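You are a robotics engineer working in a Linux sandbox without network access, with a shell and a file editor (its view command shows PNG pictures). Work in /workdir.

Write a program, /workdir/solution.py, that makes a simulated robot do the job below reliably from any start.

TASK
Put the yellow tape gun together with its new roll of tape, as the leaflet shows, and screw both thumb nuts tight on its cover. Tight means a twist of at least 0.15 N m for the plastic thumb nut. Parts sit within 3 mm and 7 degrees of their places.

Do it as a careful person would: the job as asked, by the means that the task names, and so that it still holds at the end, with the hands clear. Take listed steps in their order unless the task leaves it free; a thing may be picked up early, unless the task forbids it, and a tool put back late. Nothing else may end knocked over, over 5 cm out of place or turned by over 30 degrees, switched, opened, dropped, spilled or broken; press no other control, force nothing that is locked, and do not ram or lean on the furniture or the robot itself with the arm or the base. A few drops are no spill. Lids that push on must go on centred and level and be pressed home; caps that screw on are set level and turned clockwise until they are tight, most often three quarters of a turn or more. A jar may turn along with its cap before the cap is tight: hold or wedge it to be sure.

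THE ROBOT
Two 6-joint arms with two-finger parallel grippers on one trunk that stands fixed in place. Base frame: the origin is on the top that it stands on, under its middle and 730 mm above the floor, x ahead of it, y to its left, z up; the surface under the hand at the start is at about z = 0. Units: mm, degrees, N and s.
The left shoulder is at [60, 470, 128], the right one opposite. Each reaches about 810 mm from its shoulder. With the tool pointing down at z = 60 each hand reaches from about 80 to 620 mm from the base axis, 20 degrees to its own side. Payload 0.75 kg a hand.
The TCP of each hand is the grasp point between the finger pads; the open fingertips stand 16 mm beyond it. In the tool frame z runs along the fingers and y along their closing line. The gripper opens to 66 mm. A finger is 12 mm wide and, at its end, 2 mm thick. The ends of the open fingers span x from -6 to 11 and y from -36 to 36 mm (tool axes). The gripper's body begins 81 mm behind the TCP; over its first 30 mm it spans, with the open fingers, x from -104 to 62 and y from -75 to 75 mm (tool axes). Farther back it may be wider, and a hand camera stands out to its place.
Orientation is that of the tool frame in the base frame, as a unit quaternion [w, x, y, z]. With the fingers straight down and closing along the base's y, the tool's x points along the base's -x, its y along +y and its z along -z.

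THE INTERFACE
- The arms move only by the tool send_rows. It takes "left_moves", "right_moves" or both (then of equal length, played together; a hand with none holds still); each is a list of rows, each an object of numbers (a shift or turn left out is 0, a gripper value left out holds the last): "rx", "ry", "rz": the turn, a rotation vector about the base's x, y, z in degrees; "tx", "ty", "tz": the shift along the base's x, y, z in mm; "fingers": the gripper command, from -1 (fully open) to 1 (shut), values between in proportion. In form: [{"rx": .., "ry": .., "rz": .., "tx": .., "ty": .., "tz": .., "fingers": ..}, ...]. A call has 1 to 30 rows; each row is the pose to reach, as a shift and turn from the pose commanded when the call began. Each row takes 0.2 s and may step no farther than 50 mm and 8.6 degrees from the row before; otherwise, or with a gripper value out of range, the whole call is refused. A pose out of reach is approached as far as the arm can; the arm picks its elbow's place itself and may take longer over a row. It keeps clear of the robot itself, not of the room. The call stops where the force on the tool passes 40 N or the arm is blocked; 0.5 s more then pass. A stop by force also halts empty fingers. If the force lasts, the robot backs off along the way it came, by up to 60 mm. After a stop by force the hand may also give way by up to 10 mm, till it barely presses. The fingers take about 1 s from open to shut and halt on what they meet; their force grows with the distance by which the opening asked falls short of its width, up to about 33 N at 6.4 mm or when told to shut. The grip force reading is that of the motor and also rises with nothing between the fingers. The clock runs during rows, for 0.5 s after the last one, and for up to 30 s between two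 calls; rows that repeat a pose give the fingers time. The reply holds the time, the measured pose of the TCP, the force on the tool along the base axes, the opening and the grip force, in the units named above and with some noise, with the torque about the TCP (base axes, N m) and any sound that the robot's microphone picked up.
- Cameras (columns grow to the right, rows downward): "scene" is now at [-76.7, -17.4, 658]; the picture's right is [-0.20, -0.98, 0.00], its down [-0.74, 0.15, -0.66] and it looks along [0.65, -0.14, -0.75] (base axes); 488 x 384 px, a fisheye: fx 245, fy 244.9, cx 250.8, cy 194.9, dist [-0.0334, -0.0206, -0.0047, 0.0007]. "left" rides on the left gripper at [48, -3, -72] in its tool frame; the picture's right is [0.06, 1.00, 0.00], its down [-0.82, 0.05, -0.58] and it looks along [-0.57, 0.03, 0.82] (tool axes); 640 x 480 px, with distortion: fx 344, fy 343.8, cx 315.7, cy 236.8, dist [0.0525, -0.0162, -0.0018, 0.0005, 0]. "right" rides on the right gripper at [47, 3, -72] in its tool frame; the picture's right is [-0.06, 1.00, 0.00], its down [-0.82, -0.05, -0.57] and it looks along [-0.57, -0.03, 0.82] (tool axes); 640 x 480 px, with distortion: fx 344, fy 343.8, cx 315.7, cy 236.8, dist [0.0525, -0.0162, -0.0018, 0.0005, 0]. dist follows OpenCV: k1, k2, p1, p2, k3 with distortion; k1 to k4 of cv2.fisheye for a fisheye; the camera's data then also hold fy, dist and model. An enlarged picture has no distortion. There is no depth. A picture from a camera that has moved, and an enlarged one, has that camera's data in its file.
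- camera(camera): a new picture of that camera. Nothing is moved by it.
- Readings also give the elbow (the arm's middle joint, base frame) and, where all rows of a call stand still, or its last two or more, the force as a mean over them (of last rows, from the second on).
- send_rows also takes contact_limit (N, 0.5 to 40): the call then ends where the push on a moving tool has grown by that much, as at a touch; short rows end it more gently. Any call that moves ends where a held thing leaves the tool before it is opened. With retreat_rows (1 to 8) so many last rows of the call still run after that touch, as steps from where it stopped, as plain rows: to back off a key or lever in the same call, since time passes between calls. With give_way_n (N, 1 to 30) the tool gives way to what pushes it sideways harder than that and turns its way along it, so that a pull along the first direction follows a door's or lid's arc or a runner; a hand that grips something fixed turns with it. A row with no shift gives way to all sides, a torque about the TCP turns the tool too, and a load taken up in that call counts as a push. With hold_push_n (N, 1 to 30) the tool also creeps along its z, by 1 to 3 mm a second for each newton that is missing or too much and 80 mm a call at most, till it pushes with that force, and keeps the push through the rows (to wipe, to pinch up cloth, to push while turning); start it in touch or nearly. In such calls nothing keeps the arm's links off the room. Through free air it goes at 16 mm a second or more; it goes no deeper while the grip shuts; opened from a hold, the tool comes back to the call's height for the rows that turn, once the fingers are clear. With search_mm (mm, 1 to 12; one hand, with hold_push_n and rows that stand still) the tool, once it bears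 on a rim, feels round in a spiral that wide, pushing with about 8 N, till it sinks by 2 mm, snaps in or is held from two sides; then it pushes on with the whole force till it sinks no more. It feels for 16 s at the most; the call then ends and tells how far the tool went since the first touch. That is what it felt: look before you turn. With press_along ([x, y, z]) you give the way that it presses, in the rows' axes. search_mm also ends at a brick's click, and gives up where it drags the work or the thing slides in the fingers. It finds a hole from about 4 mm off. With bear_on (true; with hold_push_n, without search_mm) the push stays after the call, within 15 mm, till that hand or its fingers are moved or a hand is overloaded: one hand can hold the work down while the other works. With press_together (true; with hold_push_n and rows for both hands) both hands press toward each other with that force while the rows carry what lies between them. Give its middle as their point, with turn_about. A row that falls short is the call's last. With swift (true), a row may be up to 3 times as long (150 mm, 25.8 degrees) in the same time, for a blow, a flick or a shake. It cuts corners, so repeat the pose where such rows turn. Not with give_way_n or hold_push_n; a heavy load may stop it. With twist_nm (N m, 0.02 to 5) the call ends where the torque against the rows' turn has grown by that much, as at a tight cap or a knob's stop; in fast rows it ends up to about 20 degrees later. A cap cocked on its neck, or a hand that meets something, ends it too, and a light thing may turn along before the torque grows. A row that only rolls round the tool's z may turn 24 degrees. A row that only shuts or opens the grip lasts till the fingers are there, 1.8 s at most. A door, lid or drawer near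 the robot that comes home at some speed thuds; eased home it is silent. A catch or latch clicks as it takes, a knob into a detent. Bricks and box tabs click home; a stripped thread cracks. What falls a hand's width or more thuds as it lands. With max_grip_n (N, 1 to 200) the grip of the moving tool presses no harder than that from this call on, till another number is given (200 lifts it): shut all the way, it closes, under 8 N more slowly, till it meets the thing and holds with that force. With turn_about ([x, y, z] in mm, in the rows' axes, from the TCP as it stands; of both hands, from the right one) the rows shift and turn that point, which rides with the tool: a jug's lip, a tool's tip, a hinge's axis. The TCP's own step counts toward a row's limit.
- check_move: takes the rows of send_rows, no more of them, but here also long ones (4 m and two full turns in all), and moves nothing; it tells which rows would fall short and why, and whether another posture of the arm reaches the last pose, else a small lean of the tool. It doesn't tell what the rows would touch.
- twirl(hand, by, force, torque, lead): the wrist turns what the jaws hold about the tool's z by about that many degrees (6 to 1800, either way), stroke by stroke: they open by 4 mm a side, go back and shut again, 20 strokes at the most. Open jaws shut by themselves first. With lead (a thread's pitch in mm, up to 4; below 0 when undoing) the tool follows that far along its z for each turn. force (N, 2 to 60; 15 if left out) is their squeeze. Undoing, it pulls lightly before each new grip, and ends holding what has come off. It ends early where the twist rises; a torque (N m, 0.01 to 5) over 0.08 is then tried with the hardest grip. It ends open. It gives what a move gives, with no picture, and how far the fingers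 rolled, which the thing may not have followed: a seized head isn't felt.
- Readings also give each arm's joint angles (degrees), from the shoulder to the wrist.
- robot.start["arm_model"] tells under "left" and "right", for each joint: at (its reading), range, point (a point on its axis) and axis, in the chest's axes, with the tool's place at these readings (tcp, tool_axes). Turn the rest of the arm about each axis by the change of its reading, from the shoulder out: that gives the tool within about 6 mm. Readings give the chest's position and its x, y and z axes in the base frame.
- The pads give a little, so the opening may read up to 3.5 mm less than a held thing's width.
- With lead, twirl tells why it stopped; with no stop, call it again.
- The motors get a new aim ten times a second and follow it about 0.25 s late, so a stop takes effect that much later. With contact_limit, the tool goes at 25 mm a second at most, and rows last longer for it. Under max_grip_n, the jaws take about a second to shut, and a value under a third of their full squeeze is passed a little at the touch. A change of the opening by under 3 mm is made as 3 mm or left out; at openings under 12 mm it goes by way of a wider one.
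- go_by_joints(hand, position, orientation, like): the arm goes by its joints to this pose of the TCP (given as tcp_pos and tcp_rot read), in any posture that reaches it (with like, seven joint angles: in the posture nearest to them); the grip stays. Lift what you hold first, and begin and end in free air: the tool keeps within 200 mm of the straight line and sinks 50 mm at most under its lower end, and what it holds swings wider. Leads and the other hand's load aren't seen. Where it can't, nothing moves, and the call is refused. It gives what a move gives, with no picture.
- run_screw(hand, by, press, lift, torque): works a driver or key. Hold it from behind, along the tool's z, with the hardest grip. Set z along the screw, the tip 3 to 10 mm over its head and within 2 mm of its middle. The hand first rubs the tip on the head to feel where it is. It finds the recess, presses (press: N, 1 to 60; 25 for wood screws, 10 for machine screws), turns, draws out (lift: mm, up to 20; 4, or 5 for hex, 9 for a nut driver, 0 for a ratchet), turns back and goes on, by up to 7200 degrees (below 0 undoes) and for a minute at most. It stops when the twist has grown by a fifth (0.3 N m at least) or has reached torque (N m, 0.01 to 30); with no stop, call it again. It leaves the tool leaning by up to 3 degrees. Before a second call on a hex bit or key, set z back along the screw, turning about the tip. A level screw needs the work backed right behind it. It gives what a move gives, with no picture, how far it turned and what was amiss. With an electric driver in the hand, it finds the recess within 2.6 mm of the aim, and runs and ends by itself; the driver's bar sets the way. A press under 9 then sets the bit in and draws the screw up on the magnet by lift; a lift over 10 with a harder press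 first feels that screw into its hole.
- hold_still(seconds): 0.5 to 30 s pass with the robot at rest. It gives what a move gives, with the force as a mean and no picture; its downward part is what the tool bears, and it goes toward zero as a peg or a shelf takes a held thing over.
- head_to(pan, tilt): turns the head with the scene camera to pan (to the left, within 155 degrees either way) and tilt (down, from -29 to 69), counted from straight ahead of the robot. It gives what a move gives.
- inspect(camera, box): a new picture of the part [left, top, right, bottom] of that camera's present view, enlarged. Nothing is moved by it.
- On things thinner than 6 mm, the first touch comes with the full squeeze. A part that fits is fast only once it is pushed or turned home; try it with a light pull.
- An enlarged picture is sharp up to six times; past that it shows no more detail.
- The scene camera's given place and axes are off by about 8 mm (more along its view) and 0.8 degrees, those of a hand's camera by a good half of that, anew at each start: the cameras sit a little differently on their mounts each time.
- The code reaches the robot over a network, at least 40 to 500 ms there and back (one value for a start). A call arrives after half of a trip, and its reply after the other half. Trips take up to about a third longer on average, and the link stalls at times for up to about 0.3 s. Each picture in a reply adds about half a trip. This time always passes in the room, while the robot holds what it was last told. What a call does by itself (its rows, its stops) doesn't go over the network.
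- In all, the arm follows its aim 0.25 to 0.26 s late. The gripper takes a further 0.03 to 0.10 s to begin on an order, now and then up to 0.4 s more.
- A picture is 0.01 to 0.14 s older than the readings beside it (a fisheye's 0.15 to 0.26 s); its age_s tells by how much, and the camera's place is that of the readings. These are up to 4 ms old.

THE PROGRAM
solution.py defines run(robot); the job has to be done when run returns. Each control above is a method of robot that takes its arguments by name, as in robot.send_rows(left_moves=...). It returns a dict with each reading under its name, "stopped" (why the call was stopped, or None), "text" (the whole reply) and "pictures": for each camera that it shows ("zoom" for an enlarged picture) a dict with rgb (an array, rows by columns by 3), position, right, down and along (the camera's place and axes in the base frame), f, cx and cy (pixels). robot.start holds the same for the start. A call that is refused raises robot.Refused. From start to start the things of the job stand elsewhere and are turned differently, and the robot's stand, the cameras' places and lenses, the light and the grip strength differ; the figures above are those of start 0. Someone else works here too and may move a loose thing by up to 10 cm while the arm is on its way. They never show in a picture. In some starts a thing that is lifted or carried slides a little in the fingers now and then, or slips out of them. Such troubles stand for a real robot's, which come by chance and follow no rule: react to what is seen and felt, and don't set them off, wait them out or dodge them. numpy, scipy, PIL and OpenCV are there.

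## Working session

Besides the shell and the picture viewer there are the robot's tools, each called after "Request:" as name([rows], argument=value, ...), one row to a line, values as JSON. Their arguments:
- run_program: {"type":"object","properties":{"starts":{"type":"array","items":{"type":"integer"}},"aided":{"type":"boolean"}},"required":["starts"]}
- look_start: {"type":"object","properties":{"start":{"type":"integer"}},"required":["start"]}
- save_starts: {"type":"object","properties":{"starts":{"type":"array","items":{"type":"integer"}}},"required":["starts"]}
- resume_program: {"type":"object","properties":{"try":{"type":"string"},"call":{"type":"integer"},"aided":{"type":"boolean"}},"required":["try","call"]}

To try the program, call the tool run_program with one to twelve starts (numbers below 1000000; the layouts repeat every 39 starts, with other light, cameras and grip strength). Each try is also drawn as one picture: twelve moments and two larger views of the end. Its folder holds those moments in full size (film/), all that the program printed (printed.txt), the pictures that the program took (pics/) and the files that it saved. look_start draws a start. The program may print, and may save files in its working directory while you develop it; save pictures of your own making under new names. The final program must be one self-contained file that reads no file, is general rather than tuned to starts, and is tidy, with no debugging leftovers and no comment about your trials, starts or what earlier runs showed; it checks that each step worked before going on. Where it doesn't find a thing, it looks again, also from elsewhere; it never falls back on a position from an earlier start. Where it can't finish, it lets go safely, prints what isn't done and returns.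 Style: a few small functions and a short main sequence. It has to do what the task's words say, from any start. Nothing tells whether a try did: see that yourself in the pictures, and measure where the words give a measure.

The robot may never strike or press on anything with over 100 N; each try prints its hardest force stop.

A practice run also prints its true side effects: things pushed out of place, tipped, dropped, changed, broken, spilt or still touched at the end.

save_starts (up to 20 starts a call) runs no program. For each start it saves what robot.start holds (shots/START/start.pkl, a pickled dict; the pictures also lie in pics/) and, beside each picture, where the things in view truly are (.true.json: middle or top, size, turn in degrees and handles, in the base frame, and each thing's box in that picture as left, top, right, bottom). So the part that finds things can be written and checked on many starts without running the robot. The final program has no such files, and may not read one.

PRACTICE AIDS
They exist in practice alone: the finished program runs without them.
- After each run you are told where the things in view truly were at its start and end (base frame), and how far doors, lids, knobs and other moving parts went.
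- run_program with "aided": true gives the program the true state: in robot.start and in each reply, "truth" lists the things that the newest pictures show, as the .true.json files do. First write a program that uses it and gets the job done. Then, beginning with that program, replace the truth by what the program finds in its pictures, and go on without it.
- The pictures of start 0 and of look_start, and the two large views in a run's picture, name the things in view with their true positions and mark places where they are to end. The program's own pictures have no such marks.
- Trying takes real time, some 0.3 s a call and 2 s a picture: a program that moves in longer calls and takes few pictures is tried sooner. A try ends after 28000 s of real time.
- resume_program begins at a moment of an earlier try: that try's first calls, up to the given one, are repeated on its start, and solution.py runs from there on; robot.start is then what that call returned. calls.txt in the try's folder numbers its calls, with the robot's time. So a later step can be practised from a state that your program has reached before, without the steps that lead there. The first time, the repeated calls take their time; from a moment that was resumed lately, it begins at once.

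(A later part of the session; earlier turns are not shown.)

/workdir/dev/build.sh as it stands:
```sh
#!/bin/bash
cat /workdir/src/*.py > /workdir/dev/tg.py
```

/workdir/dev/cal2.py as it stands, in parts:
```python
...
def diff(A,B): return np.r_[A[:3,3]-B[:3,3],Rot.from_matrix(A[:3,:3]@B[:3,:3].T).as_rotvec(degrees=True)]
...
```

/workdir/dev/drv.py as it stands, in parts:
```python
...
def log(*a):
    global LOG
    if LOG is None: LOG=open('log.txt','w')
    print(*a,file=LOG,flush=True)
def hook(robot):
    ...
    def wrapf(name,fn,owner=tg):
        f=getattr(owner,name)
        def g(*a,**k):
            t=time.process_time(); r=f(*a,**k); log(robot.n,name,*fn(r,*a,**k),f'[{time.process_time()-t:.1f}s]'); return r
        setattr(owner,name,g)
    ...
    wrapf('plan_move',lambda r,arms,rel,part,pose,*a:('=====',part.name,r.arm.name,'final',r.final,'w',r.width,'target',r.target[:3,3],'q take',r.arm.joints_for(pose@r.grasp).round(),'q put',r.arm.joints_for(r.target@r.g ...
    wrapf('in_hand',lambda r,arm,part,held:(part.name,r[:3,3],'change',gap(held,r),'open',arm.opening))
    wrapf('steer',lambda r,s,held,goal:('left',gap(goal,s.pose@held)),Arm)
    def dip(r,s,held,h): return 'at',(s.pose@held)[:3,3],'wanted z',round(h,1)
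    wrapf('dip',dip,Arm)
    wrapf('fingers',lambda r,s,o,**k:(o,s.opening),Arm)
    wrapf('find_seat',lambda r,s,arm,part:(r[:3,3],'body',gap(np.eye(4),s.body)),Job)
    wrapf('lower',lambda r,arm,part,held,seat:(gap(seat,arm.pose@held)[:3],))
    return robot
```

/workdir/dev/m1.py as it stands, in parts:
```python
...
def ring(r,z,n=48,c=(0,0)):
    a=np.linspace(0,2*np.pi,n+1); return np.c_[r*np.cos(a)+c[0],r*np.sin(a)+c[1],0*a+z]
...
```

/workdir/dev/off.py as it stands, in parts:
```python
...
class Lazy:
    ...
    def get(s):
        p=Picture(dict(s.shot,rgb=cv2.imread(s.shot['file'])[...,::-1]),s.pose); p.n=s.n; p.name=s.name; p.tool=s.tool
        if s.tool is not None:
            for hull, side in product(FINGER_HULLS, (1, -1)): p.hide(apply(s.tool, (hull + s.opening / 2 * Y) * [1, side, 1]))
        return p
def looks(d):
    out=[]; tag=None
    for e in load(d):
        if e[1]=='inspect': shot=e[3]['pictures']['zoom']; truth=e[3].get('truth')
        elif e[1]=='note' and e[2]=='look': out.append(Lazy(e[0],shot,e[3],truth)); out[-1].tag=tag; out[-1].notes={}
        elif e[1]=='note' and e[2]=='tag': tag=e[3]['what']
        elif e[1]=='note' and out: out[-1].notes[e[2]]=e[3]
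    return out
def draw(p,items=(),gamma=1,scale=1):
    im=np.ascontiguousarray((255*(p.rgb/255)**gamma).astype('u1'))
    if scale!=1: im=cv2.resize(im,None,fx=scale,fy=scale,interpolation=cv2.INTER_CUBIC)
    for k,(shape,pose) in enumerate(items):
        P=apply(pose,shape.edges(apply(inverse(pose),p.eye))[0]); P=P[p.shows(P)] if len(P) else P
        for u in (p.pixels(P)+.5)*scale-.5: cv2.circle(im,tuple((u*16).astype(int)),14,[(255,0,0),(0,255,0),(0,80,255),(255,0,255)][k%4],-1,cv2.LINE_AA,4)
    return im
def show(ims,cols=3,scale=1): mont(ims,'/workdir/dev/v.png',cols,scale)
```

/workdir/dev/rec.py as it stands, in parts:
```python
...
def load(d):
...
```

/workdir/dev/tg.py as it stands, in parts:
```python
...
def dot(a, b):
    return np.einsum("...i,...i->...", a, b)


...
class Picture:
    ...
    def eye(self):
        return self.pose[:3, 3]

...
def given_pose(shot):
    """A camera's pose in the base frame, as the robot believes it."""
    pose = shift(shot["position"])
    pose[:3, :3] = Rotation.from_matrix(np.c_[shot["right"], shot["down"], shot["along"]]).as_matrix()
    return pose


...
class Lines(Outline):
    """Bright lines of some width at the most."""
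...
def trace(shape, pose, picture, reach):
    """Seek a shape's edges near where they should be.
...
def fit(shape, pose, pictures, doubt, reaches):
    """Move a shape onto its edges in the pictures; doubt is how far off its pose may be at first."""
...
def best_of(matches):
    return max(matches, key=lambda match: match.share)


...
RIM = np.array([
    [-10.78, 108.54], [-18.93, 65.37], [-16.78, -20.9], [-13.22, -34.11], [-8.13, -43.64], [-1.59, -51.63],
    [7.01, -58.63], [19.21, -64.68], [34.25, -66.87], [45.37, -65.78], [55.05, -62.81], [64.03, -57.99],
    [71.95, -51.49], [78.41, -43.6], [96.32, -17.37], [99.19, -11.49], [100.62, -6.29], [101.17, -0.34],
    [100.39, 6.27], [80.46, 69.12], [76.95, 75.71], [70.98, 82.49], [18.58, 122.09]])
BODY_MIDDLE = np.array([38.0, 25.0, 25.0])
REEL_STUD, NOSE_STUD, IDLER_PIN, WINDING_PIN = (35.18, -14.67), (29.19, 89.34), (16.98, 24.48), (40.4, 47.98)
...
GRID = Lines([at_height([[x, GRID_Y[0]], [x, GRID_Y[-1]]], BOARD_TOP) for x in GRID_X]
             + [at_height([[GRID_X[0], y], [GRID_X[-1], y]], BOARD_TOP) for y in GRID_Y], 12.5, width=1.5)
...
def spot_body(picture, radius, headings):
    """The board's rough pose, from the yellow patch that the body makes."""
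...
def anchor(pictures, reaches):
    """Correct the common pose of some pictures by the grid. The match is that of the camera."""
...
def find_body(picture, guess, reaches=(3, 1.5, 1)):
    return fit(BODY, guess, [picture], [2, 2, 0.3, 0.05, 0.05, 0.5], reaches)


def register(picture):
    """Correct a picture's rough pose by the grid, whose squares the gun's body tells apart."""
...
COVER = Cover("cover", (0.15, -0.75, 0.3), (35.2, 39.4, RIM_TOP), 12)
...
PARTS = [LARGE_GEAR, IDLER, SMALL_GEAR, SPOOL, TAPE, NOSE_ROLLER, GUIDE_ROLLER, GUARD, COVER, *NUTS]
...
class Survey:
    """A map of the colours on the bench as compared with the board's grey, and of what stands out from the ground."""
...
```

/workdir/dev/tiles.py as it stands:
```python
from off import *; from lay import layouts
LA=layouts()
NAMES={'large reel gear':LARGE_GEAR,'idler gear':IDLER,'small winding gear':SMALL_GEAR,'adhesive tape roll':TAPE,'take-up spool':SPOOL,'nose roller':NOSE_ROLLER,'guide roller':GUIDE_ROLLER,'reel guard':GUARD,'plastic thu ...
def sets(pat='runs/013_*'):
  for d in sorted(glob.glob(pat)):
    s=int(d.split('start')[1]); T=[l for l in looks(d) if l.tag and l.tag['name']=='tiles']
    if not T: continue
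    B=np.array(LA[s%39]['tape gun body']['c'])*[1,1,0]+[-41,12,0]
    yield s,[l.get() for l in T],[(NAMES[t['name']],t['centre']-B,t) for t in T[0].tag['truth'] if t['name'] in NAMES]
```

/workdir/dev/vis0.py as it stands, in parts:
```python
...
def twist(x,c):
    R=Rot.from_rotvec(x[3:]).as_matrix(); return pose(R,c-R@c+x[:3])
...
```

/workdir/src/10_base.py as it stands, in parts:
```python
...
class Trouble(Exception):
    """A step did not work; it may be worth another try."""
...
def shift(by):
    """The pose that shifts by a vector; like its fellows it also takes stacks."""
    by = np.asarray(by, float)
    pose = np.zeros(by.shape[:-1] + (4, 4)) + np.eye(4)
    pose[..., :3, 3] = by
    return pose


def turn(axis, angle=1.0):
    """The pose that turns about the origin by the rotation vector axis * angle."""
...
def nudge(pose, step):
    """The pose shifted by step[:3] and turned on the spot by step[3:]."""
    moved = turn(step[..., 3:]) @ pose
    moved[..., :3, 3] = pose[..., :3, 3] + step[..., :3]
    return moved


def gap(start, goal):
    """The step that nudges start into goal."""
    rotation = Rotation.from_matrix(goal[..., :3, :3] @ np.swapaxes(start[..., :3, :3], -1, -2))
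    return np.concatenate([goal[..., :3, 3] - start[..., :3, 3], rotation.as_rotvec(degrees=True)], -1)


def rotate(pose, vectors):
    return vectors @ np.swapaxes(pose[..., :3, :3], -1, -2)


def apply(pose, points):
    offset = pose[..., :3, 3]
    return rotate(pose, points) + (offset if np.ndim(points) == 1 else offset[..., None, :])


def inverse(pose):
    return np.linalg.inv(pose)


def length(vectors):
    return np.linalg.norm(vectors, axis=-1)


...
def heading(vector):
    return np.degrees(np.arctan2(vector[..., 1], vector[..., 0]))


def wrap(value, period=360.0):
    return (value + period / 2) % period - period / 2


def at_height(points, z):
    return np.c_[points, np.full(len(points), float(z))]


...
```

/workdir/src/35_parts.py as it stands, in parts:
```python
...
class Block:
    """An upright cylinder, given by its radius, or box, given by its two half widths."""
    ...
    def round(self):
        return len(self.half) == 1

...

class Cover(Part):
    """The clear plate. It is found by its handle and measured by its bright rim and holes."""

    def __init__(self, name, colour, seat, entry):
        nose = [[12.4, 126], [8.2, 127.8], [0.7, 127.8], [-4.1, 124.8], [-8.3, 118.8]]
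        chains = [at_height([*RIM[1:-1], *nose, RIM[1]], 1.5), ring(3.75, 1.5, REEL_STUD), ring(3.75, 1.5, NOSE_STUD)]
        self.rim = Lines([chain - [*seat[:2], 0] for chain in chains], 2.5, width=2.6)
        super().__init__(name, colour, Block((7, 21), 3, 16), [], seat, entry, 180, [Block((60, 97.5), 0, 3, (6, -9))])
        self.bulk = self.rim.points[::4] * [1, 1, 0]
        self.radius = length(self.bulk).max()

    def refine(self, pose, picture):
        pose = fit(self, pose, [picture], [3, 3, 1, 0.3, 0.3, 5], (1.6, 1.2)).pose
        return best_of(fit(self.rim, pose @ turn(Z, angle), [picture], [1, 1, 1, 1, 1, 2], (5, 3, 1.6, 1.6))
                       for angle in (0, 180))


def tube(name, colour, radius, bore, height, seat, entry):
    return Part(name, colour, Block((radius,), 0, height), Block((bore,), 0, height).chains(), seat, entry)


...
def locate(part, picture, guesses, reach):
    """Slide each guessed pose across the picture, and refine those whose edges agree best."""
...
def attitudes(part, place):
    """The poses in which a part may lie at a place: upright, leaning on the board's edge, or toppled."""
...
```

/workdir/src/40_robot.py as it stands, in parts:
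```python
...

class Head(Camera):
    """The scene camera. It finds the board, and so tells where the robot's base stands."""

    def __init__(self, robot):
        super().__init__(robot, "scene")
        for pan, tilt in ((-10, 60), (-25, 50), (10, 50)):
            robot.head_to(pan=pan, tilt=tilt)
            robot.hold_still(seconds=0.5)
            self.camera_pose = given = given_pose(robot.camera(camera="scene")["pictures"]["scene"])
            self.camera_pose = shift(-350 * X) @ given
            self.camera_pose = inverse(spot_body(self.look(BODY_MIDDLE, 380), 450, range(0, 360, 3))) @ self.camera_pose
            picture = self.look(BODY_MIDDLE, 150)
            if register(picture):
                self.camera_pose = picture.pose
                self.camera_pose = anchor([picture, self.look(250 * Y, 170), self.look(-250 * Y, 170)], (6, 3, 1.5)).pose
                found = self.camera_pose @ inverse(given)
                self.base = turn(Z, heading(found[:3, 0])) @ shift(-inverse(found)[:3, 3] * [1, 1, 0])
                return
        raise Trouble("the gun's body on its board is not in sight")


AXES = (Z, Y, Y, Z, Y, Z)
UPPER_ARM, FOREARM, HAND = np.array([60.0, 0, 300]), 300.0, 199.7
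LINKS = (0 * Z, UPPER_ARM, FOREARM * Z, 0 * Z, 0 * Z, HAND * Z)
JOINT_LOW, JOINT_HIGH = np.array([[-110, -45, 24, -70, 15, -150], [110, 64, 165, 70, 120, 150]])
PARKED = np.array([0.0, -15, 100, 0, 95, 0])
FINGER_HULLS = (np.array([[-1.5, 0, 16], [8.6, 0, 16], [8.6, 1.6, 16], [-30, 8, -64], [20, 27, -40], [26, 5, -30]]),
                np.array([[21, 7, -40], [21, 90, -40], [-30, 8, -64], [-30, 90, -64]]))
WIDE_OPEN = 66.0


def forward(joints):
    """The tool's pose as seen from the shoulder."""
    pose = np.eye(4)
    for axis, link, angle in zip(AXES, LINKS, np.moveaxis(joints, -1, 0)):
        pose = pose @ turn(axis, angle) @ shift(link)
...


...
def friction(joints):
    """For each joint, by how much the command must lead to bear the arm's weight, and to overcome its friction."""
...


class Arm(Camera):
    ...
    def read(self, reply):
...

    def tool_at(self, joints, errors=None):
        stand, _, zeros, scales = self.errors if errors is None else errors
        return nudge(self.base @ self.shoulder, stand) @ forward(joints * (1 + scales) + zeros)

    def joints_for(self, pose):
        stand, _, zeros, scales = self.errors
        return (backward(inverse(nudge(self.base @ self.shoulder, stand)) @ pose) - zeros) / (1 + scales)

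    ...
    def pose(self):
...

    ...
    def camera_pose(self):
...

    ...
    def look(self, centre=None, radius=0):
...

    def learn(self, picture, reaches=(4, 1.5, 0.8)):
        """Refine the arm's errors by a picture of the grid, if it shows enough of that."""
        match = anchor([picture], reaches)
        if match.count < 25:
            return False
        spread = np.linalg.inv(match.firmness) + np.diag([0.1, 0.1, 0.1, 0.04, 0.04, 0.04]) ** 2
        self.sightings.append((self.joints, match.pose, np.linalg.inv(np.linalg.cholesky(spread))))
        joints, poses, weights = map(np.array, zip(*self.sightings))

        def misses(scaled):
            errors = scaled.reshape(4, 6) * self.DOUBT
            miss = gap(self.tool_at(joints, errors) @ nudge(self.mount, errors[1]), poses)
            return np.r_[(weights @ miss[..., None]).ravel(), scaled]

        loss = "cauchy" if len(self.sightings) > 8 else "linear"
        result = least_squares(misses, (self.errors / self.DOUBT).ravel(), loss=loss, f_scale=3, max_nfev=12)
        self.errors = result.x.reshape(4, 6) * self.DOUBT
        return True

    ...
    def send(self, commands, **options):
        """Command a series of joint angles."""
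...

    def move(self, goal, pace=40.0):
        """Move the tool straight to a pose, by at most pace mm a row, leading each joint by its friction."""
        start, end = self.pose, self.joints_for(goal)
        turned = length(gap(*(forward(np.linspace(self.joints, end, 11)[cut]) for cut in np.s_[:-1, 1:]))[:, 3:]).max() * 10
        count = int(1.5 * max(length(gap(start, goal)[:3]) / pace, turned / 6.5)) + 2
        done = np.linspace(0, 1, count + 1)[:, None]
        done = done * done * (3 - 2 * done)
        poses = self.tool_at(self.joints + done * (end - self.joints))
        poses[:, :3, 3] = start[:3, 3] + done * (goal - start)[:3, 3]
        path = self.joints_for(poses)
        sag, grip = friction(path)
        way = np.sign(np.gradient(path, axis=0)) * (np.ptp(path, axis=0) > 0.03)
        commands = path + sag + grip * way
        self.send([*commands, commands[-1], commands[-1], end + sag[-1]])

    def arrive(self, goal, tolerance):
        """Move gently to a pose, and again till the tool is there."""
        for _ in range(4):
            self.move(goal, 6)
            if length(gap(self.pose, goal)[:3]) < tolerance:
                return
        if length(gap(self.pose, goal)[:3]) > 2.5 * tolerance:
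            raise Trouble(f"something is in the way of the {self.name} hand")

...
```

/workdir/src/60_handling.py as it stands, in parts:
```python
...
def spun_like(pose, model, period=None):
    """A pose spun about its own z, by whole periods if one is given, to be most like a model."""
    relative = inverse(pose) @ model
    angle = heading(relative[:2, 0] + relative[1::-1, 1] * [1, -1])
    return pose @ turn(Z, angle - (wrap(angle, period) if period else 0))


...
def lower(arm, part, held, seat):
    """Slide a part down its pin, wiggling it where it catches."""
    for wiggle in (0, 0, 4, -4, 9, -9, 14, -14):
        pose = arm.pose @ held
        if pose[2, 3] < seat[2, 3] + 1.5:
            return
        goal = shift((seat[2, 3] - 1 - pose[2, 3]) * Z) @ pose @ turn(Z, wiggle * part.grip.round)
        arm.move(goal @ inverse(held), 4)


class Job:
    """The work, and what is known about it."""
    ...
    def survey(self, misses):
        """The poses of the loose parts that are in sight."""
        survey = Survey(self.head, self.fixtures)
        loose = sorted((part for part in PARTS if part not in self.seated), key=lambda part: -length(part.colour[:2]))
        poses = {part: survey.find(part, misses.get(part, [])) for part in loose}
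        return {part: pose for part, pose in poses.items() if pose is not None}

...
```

View /workdir/runs/015_start9/film.png

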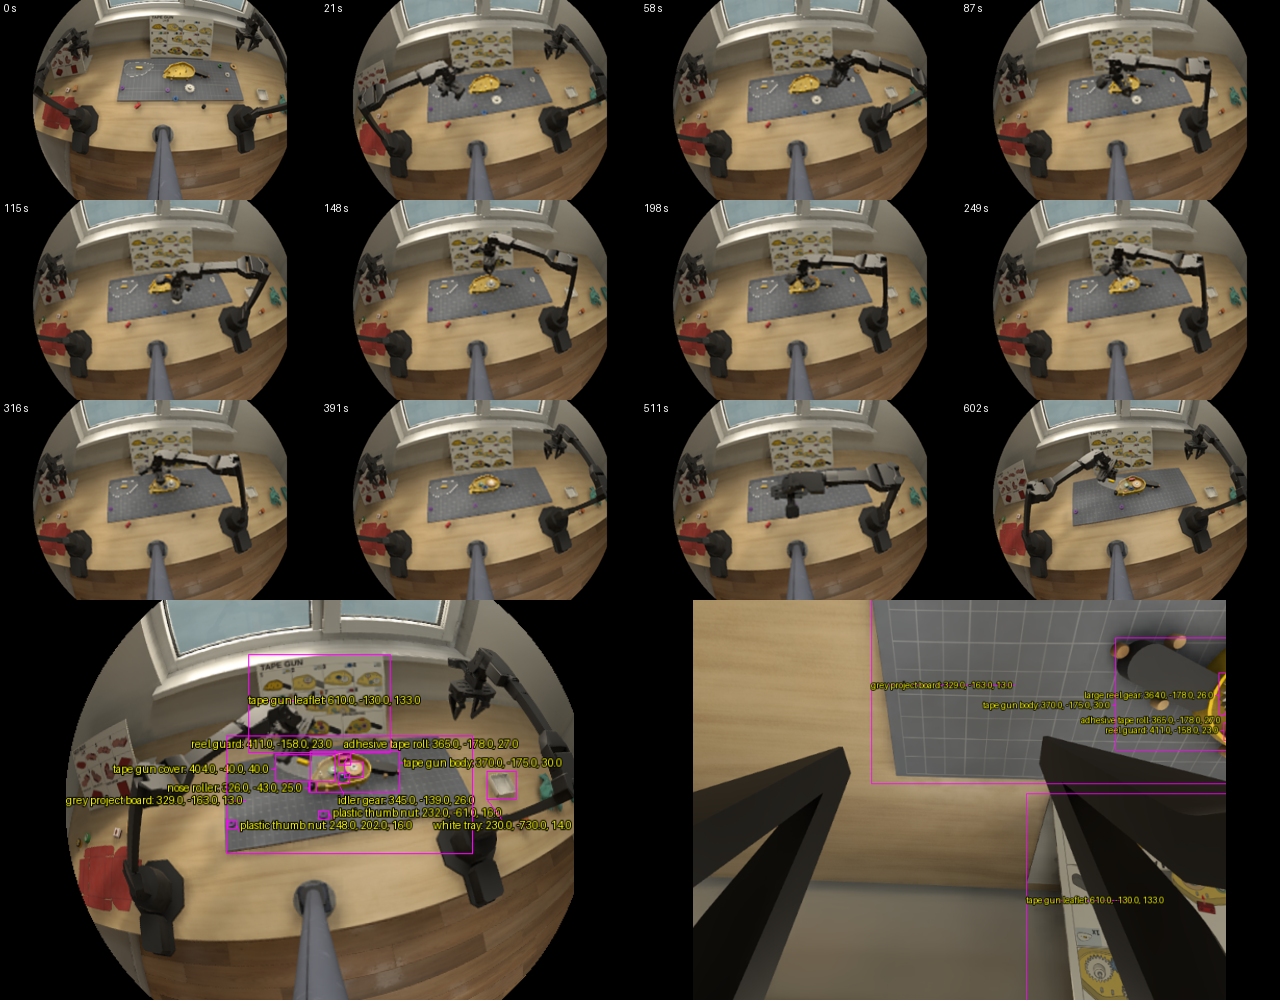

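```bash
cd /workdir; python3 - <<'E'
s=open('src/40_robot.py').read()
a=s.index('    def move(self'); b=s.index('    def arrive(')
s=s[:a]+'''    def routes(self, goal, count):
        """Joint paths that take the tool straight to a pose, turning it about the upright either way, early or late."""
        start = self.pose
        spin = twist(goal @ inverse(start))
        step = gap(start, goal)[:3], gap(start, turn(Z, -spin) @ goal)[3:]
        done = np.linspace(0, 1, count + 1)
        done = done * done * (3 - 2 * done)
        for angle, haste in product((spin, spin - np.copysign(360, spin)), (0, 1, -1)):
            poses = turn(Z, angle * (done + haste * done * (1 - done))) @ turn(step[1], done) @ start
            poses[:, :3, 3] = start[:3, 3] + done[:, None] * step[0]
            yield self.joints_for(poses)

    def move(self, goal, pace=40.0):
        """Move the tool by the easiest route at no more than pace mm a row, leading each joint by its friction."""
        routes = np.array(list(self.routes(goal, 20)))
        best = ((np.diff(routes, axis=1) ** 2).sum((1, 2)) + 50 * abs(routes - routes.clip(JOINT_LOW, JOINT_HIGH)).sum((1, 2))).argmin()
        steps = gap(forward(routes[best, :-1]), forward(routes[best, 1:]))
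        path = list(self.routes(goal, int(20 * max(*length(steps[:, :3]) / pace, *length(steps[:, 3:]) / 7.5)) + 2))[best]
        sag, grip = friction(path)
        commands = path + sag + grip * np.sign(np.gradient(path, axis=0)) * (np.ptp(path, axis=0) > 0.03)
        self.send([*commands, commands[-1], commands[-1], path[-1] + sag[-1]])

'''+s[b:]
s=s.replace("return nudge(self.base @ self.shoulder, stand) @ forward(","return self.base @ nudge(self.shoulder, stand) @ forward(")
s=s.replace("inverse(nudge(self.base @ self.shoulder, stand))","inverse(self.base @ nudge(self.shoulder, stand))")
s=s.replace("self.sightings.append((self.joints, match.pose,","self.sightings.append((self.joints, inverse(self.base) @ match.pose,")
s=s.replace("nudge(self.mount, errors[1]), poses)","nudge(self.mount, errors[1]), self.base @ poses)")
a=s.index('class Head'); b=s.index('AXES = ')
s=s[:a]+'''class Head(Camera):
    """The scene camera. It finds the board, and so tells where the robot's base stands."""

    def __init__(self, robot):
        super().__init__(robot, "scene")
        for pan, tilt in ((-10, 60), (-25, 50), (10, 50)):
            robot.head_to(pan=pan, tilt=tilt)
            robot.hold_still(seconds=0.5)
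            given = given_pose(robot.camera(camera="scene")["pictures"]["scene"])
            self.camera_pose = shift(-350 * X) @ given
            self.camera_pose = inverse(spot_body(self.look(BODY_MIDDLE, 380), 450, range(0, 360, 3))) @ self.camera_pose
            if self.find_board():
                self.base = inverse(levelled(given @ inverse(self.camera_pose)))
                return
        raise Trouble("the gun's body on its board is not in sight")

    def find_board(self):
        picture = self.look(BODY_MIDDLE, 150)
        anchor([picture], (3, 1.5))
        if find_body(picture, np.eye(4), (2.5,)).share < 0.6 and not register(picture):
            return False
        self.camera_pose = picture.pose
        self.camera_pose = anchor([picture, self.look(250 * Y, 170), self.look(-250 * Y, 170)], (6, 3, 1.5)).pose
        return True

    def follow_board(self):
        """Take note if the board has been pushed."""
        before = self.camera_pose
        self.find_board()
        moved = levelled(self.camera_pose @ inverse(before))
        if length(apply(moved, GRID.points) - GRID.points).max() > 0.8:
            self.base = moved @ self.base


'''+s[b:]
open('src/40_robot.py','w').write(s)
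s=open('src/10_base.py').read()
s=s.replace('''def wrap(''','''def twist(pose):
    """How far a pose turns about z."""
    return heading(pose[:2, 0] + pose[1::-1, 1] * [1, -1])


def levelled(pose):
    """The share of a pose that slides on the table."""
    return shift(pose[:3, 3] * [1, 1, 0]) @ turn(Z, twist(pose))


def wrap(''')
open('src/10_base.py','w').write(s)
s=open('src/60_handling.py').read()
s=s.replace('''    relative = inverse(pose) @ model
    angle = heading(relative[:2, 0] + relative[1::-1, 1] * [1, -1])
''','''    angle = twist(inverse(pose) @ model)
''')
s=s.replace('''        goal = shift((seat[2, 3] - 1 - pose[2, 3]) * Z) @ pose @ turn(Z, wiggle * part.grip.round)
''','''        goal = shift(-0.5 * Z) @ spun_like(seat, pose, part.period) @ turn(Z, wiggle * part.grip.round)
''')
s=s.replace('''        survey = Survey(self.head, self.fixtures)
''','''        self.head.follow_board()
        for arm in self.arms:
            arm.base = self.head.base
        survey = Survey(self.head, self.fixtures)
''')
open('src/60_handling.py','w').write(s)
s=open('dev/drv.py').read()
s=s.replace('''    return robot
''','''    wrapf('follow_board',lambda r,s:(s.base[:3,3],s.camera_pose[:3,3]),Head)
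    tp=Job.try_part
    def try_part(s,*a,**k): save(s,f'state{robot.n}.pkl'); log(robot.n,'STATE saved'); return tp(s,*a,**k)
    Job.try_part=try_part
    return robot
import pickle
class P(pickle.Pickler):
    def persistent_id(s,o): return 'robot' if isinstance(o,Rec) else PARTS.index(o) if isinstance(o,Part) else None
def save(o,f):
    with open(f,'wb') as h: P(h).dump(o)
def restore(f,robot):
    class U(pickle.Unpickler):
        def persistent_load(s,i): return robot if i=='robot' else PARTS[i]
    return U(open(f,'rb')).load()
''')
open('dev/drv.py','w').write(s)
E
bash dev/build.sh
cat > solution.py <<'E'
import sys; sys.path.insert(0,'/workdir/dev')
from drv import *
import traceback
def run(robot):
    robot=hook(robot)
    try:
        job=Job(robot)
        for part in PARTS[:10]:
            for k in range(2):
                if part not in job.seated: job.try_part(part,[],0)
    except Exception: log(traceback.format_exc())
E
```

```text
(no output)
```

Request:
run_program(starts=[9,3])

```text
start 9: the program ran to its end; ended at 615 s after 382 calls; force stops 0; side effects: tg cover is still touched; picture: runs/016_start9/film.png
truly, at the start (base frame, mm): large reel gear middle [265.0, -155.0, 22.0], turned -90.0 degrees; idler gear middle [198.0, -70.0, 22.0], turned 16.0 degrees; small winding gear middle [377.0, -436.0, 22.0], turned -16.0 degrees; adhesive tape roll middle [455.0, -515.0, 17.0], turned -40.0 degrees; take-up spool middle [448.0, -397.0, 18.0], turned 76.0 degrees; nose roller middle [152.0, -225.0, 10.0], turned 27.0 degrees; reel guard middle [160.0, 135.0, 9.0], turned 134.0 degrees; tape gun cover middle [407.0, 156.0, 19.0], turned 83.0 degrees; plastic thumb nut middle [250.0, -28.0, 16.0], turned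 -102.0 degrees; plastic thumb nut middle [270.0, 235.0, 16.0], turned -132.0 degrees; wooden stamp middle [290.0, 620.0, 11.0], turned -82.0 degrees; box leaflet middle [518.0, 780.0, 133.0], turned -90.0 degrees; tape gun body middle [386.0, -142.0, 30.0], turned -90.0 degrees; grey project board middle [345.0, -130.0, 13.0], turned -90.0 degrees
truly, at the end (base frame, mm): large reel gear middle [380.0, -144.0, 26.0], turned -98.0 degrees; idler gear middle [361.0, -105.0, 26.0], turned -138.0 degrees; adhesive tape roll middle [381.0, -144.0, 27.0], turned -59.0 degrees; reel guard middle [427.0, -126.0, 23.0], turned 90.0 degrees; tape gun cover middle [386.0, -98.0, 81.0], turned -90.0 degrees; plastic thumb nut middle [250.0, -28.0, 16.0], turned -102.0 degrees; plastic thumb nut middle [270.0, 235.0, 16.0], turned -132.0 degrees; grey project board middle [345.0, -130.0, 13.0], turned -90.0 degrees; tape gun body middle [385.0, -141.0, 30.0], turned -90.0 degrees; tape gun leaflet middle [610.0, -130.0, 133.0], turned -90.0 degrees; white tray middle [230.0, -730.0, 14.0], turned -90.0 degrees

start 3: the program ran to its end; ended at 471 s after 343 calls; force stops 0; side effects: none; picture: runs/016_start3/film.png
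truly, at the start (base frame, mm): large reel gear middle [271.0, -408.0, 22.0], turned 86.0 degrees; idler gear middle [237.0, -33.0, 22.0], turned -32.0 degrees; small winding gear middle [345.0, -265.0, 22.0], turned -90.0 degrees; adhesive tape roll middle [369.0, -401.0, 17.0], turned -118.0 degrees; take-up spool middle [453.0, -356.0, 18.0], turned 119.0 degrees; guide roller middle [262.0, -343.0, 21.0], turned -2.0 degrees; nose roller middle [242.0, -178.0, 21.0], turned 108.0 degrees; reel guard middle [159.0, -134.0, 9.0], turned -95.0 degrees; tape gun cover middle [340.0, 286.0, 19.0], turned 154.0 degrees; plastic thumb nut middle [191.0, 261.0, 16.0], turned 130.0 degrees; plastic thumb nut middle [266.0, 90.0, 16.0], turned -104.0 degrees; grey project board middle [345.0, -30.0, 13.0], turned -90.0 degrees; tape gun body middle [386.0, -42.0, 30.0], turned -90.0 degrees; tape gun leaflet middle [610.0, -30.0, 133.0], turned -90.0 degrees; white tray middle [230.0, -630.0, 14.0], turned -90.0 degrees
truly, at the end (base frame, mm): idler gear middle [363.0, -7.0, 26.0], turned -109.0 degrees; adhesive tape roll middle [382.0, -45.0, 27.0], turned 93.0 degrees; nose roller middle [348.0, 91.0, 25.0], turned 7.0 degrees; reel guard middle [107.0, -52.0, 9.0], turned -92.0 degrees; tape gun cover middle [340.0, 286.0, 19.0], turned 154.0 degrees; plastic thumb nut middle [191.0, 261.0, 16.0], turned 130.0 degrees; plastic thumb nut middle [266.0, 90.0, 16.0], turned -104.0 degrees; grey project board middle [345.0, -30.0, 13.0], turned -90.0 degrees; tape gun body middle [387.0, -43.0, 30.0], turned -90.0 degrees; wooden stamp middle [290.0, 720.0, 11.0], turned -82.0 degrees
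```

```bash
cd /workdir; for d in runs/016_*; do echo $d; grep -E ' (STATE|plan_move|find_seat|in_hand|steer|dip|lower|follow_board) ' $d/log.txt | cut -c1-150 | tail -n 24;  tail -2 $d/log.txt; done
```

```text
runs/016_start3
242 find_seat [ 35.75 -14.48  20.98] body [ 0.47 -0.01  0.02  0.01  0.01 -0.05] [0.1s]
243 in_hand tape roll [ 2.94  0.02 17.95] change [-0.64  0.03  0.08  0.25 -0.21 -0.1 ] open 52.4 [0.0s]
245 steer left [ 0.36 -0.02  3.56 -0.04 -0.16 -0.09] [0.0s]
246 dip at [ 35.18 -16.09  31.75] wanted z 30.0 [0.0s]
247 lower [ 0.8  -0.12  0.05] [0.0s]
253 STATE saved
256 follow_board [-338.69   44.79    0.  ] [-430.8    21.64  648.38] [0.1s]
265 plan_move ===== nose roller right final True w 21.1 target [  1.76 121.33  15.04] q take [ 41.   9. 124.  34.  52.  64.] q put [  69.   46.   60. 
279 find_seat [  1.41 121.02  15.23] body [ 0.28 -0.45 -0.03  0.01  0.01 -0.03] [0.1s]
280 in_hand nose roller [-1.35  0.06 24.55] change [ 0.21  0.07  0.74  0.03 -0.43  0.01] open 18.9 [0.0s]
283 steer left [ 0.34  0.75  5.94  0.13 -0.05  0.01] [0.0s]
284 dip at [  0.59 119.61  25.44] wanted z 25.2 [0.0s]
285 lower [0.97 0.4  1.27] [0.0s]
291 STATE saved
294 follow_board [-338.69   44.79    0.  ] [-430.79   21.66  648.41] [0.1s]
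302 plan_move ===== guide roller right final True w 14.0 target [-0.49 62.89 14.98] q take [  34.  -10.  142.   -1.   47. -134.] q put [  61.   53.   
316 find_seat [-0.05 63.08 15.49] body [ 0.44 -0.24 -0.01  0.    0.01 -0.25] [0.1s]
317 in_hand guide roller [ 3.53  0.09 25.25] change [-0.03  0.09 -0.09  0.05  0.04  0.01] open 12.7 [0.0s]
320 steer left [-0.2  -0.04 -3.3  -0.23 -0.21 -0.03] [0.0s]
321 dip at [-0.67 63.03 27.19] wanted z 25.5 [0.0s]
322 lower [ 0.75 -0.22 -1.13] [0.0s]
328 STATE saved
331 follow_board [-338.69   44.79    0.  ] [-430.81   21.66  648.37] [0.1s]
338 plan_move ===== reel guard right final True w 36 target [82.6   2.73 13.98] q take [ 91.  14. 121. -36.  54. -63.] q put [  60.   39.   73.  -31. 
tg.Missed: the reel guard is not where it was seen

runs/016_start9
270 in_hand nose roller [ 2.26 -0.14 24.21] change [-1.01 -0.12 -0.22  0.72 -0.16 -0.02] open 19.9 [0.0s]
274 steer left [ 0.43 -0.05  1.41 -0.18 -0.02 -0.08] [0.0s]
275 dip at [  0.52 120.64  22.87] wanted z 24.9 [0.0s]
276 lower [ 0.11  0.89 -0.28] [0.0s]
282 STATE saved
285 follow_board [-344.34  128.5     0.  ] [-434.49  119.76  640.98] [0.1s]
293 plan_move ===== guide roller right final True w 14.0 target [-1.11 63.37 14.96] q take [ 20. -14. 145.   1.  50. 100.] q put [  54.   33.   79.   
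307 find_seat [-1.29 63.89 14.95] body [-0.33  0.56 -0.    0.01 -0.   -0.15] [0.1s]
308 in_hand guide roller [ 3.55  0.11 24.73] change [ 0.07  0.07 -0.1   0.15  0.11  0.  ] open 12.6 [0.0s]
312 steer left [ 0.79  0.38  3.88  0.27 -0.23  0.16] [0.0s]
313 dip at [-1.49 63.13 25.33] wanted z 25.0 [0.0s]
314 lower [-0.13  0.51  0.1 ] [0.0s]
320 STATE saved
323 follow_board [-344.34  128.5     0.  ] [-435.38  120.11  640.45] [0.1s]
330 plan_move ===== reel guard right final True w 36 target [81.82  3.67 14.  ] q take [  86.   44.   67.  -23.   52. -120.] q put [  52.   25.   98. 
344 find_seat [81.33  3.61 14.09] body [-0.6   0.76  0.05  0.01 -0.   -0.03] [0.1s]
345 in_hand reel guard [-2.05  0.16 24.93] change [-0.32  0.13  0.12 -0.24  0.19  0.26] open 35.1 [0.1s]
347 steer left [ 0.48 -0.    3.25  0.12  0.12 -0.21] [0.0s]
348 dip at [80.76  2.7  20.17] wanted z 19.1 [0.0s]
349 lower [0.28 0.44 0.34] [0.0s]
355 STATE saved
358 follow_board [-344.34  128.5     0.  ] [-434.81  119.92  640.81] [0.1s]
364 plan_move ===== cover left final True w 14 target [34.62 40.13 37.06] q take [-51.  46.  61.  19.  93.  42.] q put [ -55.   47.   53.  -19.   57. 
381 find_seat [34.28 39.75 36.65] body [-0.74  0.34 -0.05  0.01 -0.    0.14] [0.1s]
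tg.Trouble: the cover has slipped
```

```bash
cd /workdir; grep -E '^(31[4-9]|32[0-4]) ' runs/016_start3/log.txt | cut -c1-170; grep '^302 plan' runs/016_start3/log.txt; grep -E '^(36[5-9]|37.|38.) ' runs/016_start9/log.txt | cut -c1-170; cat > dev/pv.py <<'E'
"""pv.py run n n n : show the looks with these call numbers, with the matches drawn"""
from off import *
d=glob.glob('/workdir/runs/'+sys.argv[1])[0]; L={l.n:l for l in looks(d)}; ims=[]
for n in map(int,sys.argv[2:]):
    l=L[n] if n>0 else list(L.values())[n]; p=l.get(); it=[]
    if 'match' in l.notes:
        m=l.notes['match']; part=PARTS[m['part']]; it=[(part,m['pose'])]+([(part.rim,m['pose'])] if part is COVER else [])
    im=draw(p,it); cv2.putText(im,str(l.n),(4,16),0,.6,(255,0,0),2); ims.append(im)
show(ims,3 if len(ims)!=4 else 2,.75 if len(ims)>2 else 1)
E
python3 dev/pv.py 016_start9 -3 -2 -1
```

```text
315 right move [-4. 63. 96.] err [ 0.24  0.02  2.59  0.02 -0.08 -0.2 ] dq [ 0.    0.21 -0.9  -0.06  0.64  0.18]
316 right learn True pred [ 0.01 -0.06 -0.59  0.03  0.01 -0.01] res [ 0.01 -0.07 -0.5   0.03  0.02 -0.01] mount [-2.8   1.09  1.89  0.29 -0.5   0.02] 0.05
316 find_seat [-0.05 63.08 15.49] body [ 0.44 -0.24 -0.01  0.    0.01 -0.25] [0.1s]
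317 locate guide roller [-0.15 62.82 72.89] tilt 0.1 share 1.0 56 from guess [ 0.01 -0.09  0.18  0.05 -0.   -0.01] [0.0s]
317 in_hand guide roller [ 3.53  0.09 25.25] change [-0.03  0.09 -0.09  0.05  0.04  0.01] open 12.7 [0.0s]
318 right move [-4. 63. 61.] err [ 1.01 -0.87 -5.13 -0.23 -0.09 -0.13] dq [-0.07  0.13  0.74 -0.19 -0.71  0.08]
320 steer left [-0.2  -0.04 -3.3  -0.23 -0.21 -0.03] [0.0s]
321 dip at [-0.67 63.03 27.19] wanted z 25.5 [0.0s]
322 right move [-4. 63. 40.] err [ 0.66 -0.28 -0.64  0.11 -0.21  0.18] dq [-0.03 -0.22  0.55 -0.13 -0.53 -0.19]
322 lower [ 0.75 -0.22 -1.13] [0.0s]
323 fingers 18.0 18.3 [0.0s]
324 right move [-3. 63. 70.] err [-0.69 -0.23 -0.47 -0.22  0.23  0.32] dq [ 0.02  0.23 -0.36  0.09  0.43 -0.3 ]
302 plan_move ===== guide roller right final True w 14.0 target [-0.49 62.89 14.98] q take [  34.  -10.  142.   -1.   47. -134.] q put [  61.   53.   41.   -2.   85. -121.] pitch 0.0 [0.3s]
366 left move [ 66. 267. 105.] err [ 0.27 -0.46  1.01 -0.05  0.13 -0.09] dq [ 0.02  0.12 -0.44 -0.06  0.29  0.25]
367 left move [ 64. 246.  71.] err [-1.36 -1.28  0.53 -0.11  0.17 -0.02] dq [-0.13  0.04 -0.22 -0.21  0.21 -0.01]
368 left learn True pred [ 0.03 -0.   -0.31 -0.11 -0.13 -0.04] res [-0.01  0.03 -0.09 -0.05 -0.06 -0.02] mount [-1.77  4.1   2.96 -0.    0.43 -0.02] 0.05
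369 locate cover [ 66.81 276.36  10.81] tilt 0.4 share 0.98 136 from guess [-0.73  0.07 -0.3  -0.42 -0.02 -0.04] [0.1s]
369 settle cover [ 66.97 276.57  10.77] 0.0 [0.0s]
370 fingers 26.0 25.9 [0.0s]
371 left move [ 65. 260.  45.] err [-0.94  1.4  -3.97  0.27  0.44  0.14] dq [ 0.09  0.26  0.35 -0.19 -0.13 -0.06]
372 left move [ 66. 267.  31.] err [ 0.03 -0.77 -2.45  0.14 -0.12  0.06] dq [-0.1   0.38 -0.19  0.11 -0.08 -0.24]
373 left move [ 66. 267.  31.] err [-0.56  0.23 -2.45  0.09  0.02 -0.17] dq [-0.06  0.08  0.36  0.07 -0.37 -0.04]
374 left move [ 66. 267.  31.] err [-0.07 -0.96 -0.96 -0.15  0.14 -0.22] dq [-0.03  0.13 -0.11 -0.13 -0.14  0.21]
375 fingers 0 13.3 [0.0s]
376 left move [ 66. 266.  74.] err [-0.44  0.11 -5.77  0.2   0.36 -0.09] dq [ 0.01  0.47  0.3  -0.14 -0.42 -0.01]
377 left move [ 65. 266. 105.] err [ 0.02  0.2  -5.9   0.35  0.35 -0.09] dq [ 0.02  0.54  0.25 -0.04 -0.32  0.01]
380 left move [35. 50. 90.] err [ 0.08  1.61  0.11  0.05 -0.02 -0.12] dq [ 0.1  -0.32  0.57 -0.08 -0.13  0.3 ]
381 left learn True pred [-0.01 -0.03  0.67  0.05 -0.16 -0.1 ] res [-0.08 -0.13  0.32  0.09 -0.07 -0.06] mount [-1.77  4.08  2.91  0.    0.44 -0.02] 0.04
381 find_seat [34.28 39.75 36.65] body [-0.74  0.34 -0.05  0.01 -0.    0.14] [0.1s]
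382 locate cover [34.53 41.77 70.71] tilt 0.5 share 0.38 34 from guess [-0.35  1.02 -0.69 -0.37  0.11 -0.04] [0.1s]
```

View /workdir/dev/v.png

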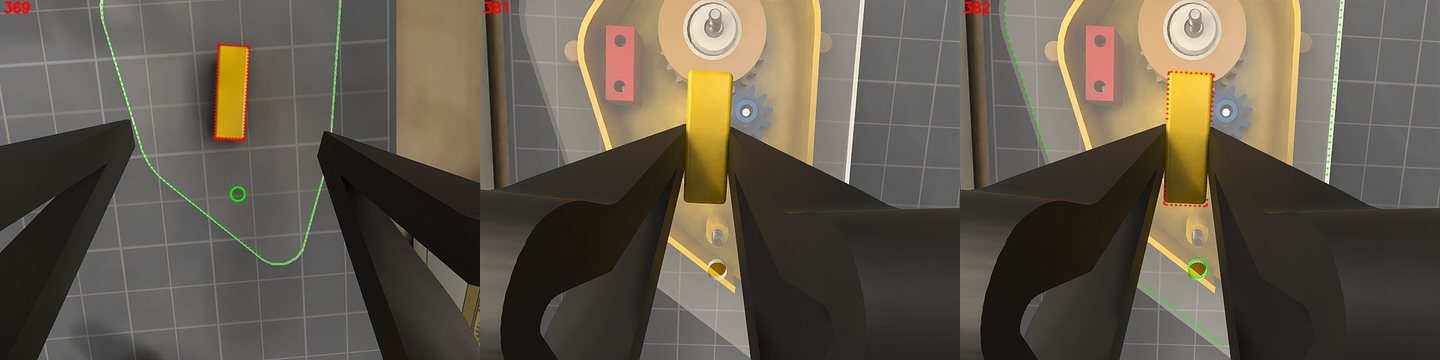

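```bash
cd /workdir; python3 - <<'E'
s=open('src/35_parts.py').read()
a=s.index('class Cover'); b=s.index('def tube')
s=s[:a]+'''class Haze(Outline):
    """The outline of a clear plate, which lies to the left of its chains and lightens what is behind it."""
    smear = Lines.smear

    def __init__(self, chains, thickness):
        super().__init__(chains, 2.0)
        self.thickness = thickness

    def edges(self, eye):
        averted = dot(np.cross(Z, self.tangents), eye - self.points) > 0
        return self.points + self.thickness * averted[:, None] * Z, self.tangents

    def strength(self, profiles, spacing):
        return 7 * gaussian_filter1d(np.log(profiles.min(2) + 25), 2, axis=1, order=1)


class Cover(Part):
    """The clear plate. It is found by its handle and measured by its rim and holes."""

    def __init__(self, name, colour, seat, entry):
        nose = [[12.4, 126], [8.2, 127.8], [0.7, 127.8], [-4.1, 124.8], [-8.3, 118.8]]
        chains = [at_height([*RIM[1:-1], *nose, RIM[1]], 0), *(ring(3.75, 0, stud)[::-1] for stud in (REEL_STUD, NOSE_STUD))]
        self.rim = Haze([chain - [*seat[:2], 0] for chain in chains], 3.0)
        super().__init__(name, colour, Block((7, 21), 3, 16), [], seat, entry, 180, [Block((60, 97.5), 0, 3, (6, -9))])
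        self.bulk = self.rim.points[::5]
        self.radius = length(self.bulk).max()

    def refine(self, pose, picture):
        pose = fit(self, pose, [picture], [3, 3, 1, 0.3, 0.3, 5], (1.6, 1.2)).pose
        return best_of(fit(self.rim, pose @ turn(Z, angle), [picture], [1, 1, 1, 1, 1, 2], (5, 3, 1.6, 1.6))
                       for angle in (0, 180))


'''+s[b:]
open('src/35_parts.py','w').write(s)
E
bash dev/build.sh; cat > dev/c1.py <<'E'
from tiles import *
import collections
T=collections.Counter(); N=collections.Counter(); E=[e for e in load('runs/016_start9') if e[1]!='note']
for a,b in zip(E,E[1:]): T[b[1]]+=b[4]-a[4]; N[b[1]]+=1
print({k:(N[k],round(v)) for k,v in T.items()})
for d in sorted(glob.glob('runs/013_*')):
    for l in looks(d):
        if l.tag and 'cover' in l.tag['name']:
            p=l.get(); m=best_of(locate(COVER,p,attitudes(COVER,l.tag['centre']-l.tag['B']+k),18) for k in (0,)); print(d[-2:],m.pose[:3,3],round(m.share,2),m.count,round(wrap(twist(m.pose)-l.tag['yaw']-90),1),round(fit(COVER.rim,m.pose@turn(Z,180),[p],[1, 1, 1, 1, 1, 2], (5, 3, 1.6, 1.6)).share,2))
L={l.n:l for l in looks('runs/016_start9')}; ims=[]
for n in (369,382):
    l=L[n]; p=l.get(); m=locate(COVER,p,l.notes['match']['pose'][None],8); print(m.pose[:3,3],m.share,m.count,(inverse(l.tool)@m.pose)[:3,3],np.diag(np.linalg.inv(m.firmness))**.5); ims.append(draw(p,[(COVER,m.pose),(COVER.rim,m.pose)]))
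show(ims,2,1.2)
import m1
ls=m1.G['tape gun cover340.0']; P=[l.get() for l in ls]
T=shift([-5,316,11.2])@turn(Z,154)@shift([45,-6,0])@turn(Z,90)@shift([0,14.67+39.4,0]); sh=COVER.rim
m=fit(sh,T,P,[2,2,.1,.05,.05,2],(3,2,1,1)); T=m.pose; R={}; print(m.share,gap(T,fit(COVER,T,P,[2,2,.1,.05,.05,2],(2,1,1)).pose))
for p in P:
    pts,pl,_=trace(sh,T,p,1.5)
    for a,b in zip(pts,pl):
        i=length((sh.points-a)[:,:2]).argmin(); n=rotate(T,np.cross(sh.tangents[i],Z)); R.setdefault(i,[]).append(-(b[:3]@apply(T,a)+b[3])/(b[:3]@n))
r=np.array([np.median(R.get(i,[9])) for i in range(len(sh.points))]).round(1); print(r[:-46:4],r[-46::2])
E
python3 dev/c1.py
```

```text
{'go_by_joints': (12, 18), 'head_to': (1, 1), 'hold_still': (1, 1), 'camera': (1, 1), 'inspect': (181, 134), 'send_rows': (186, 466)}
49 [ 57.65 291.05  13.63] 0.88 263 0.1 0.1
61 [ 40.89 279.35   9.79] 0.85 255 0.2 0.13
66 [ 40.77 279.16   9.82] 0.76 227 0.6 0.1
[ 66.75 275.97  10.84] 0.8957055214723927 146 [-0.05  0.39 68.64] [0.18 0.18 0.19 0.23 0.7  0.12]
[35.06 41.58 71.92] 0.8823529411764706 90 [-0.09 -0.16 21.16] [0.22 0.28 0.17 0.27 0.58 0.2 ]
0.7216138328530259 [ 0.19 -0.01 -0.02 -0.    0.01 -0.05]
[-0.1 -0.2 -0.2 -0.1 -0.  -0.   0.1  0.1  0.1  0.1 -0.3  0.   0.1  0.2 -0.2  0.1  0.1 -0.1 -0.5  0.2 -0.2 -0.  -0.  -0.  -0.  -0.   0.   0.  -0.  -0.   0.   0.   0.1 -0.  -0.   0.1  0.   0.   0.
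  0.   0.   0.1 -0.  -0.1 -0.2 -0.1 -0.1 -0.   0.1  0.2  0.2  0.3  0.4  0.3  0.  -0.1  0.3  0.3  0.3  0.2  0.1  0.1 -0.1 -0.2] [ 0.4  0.5  0.2  0.3  0.1  0.1  0.2  0.3  0.3  0.3  0.5  0.4  0.2  0.  -0.   0.1  0.3  0.4  0.4  0.5  0.5  0.4  0.4]
```

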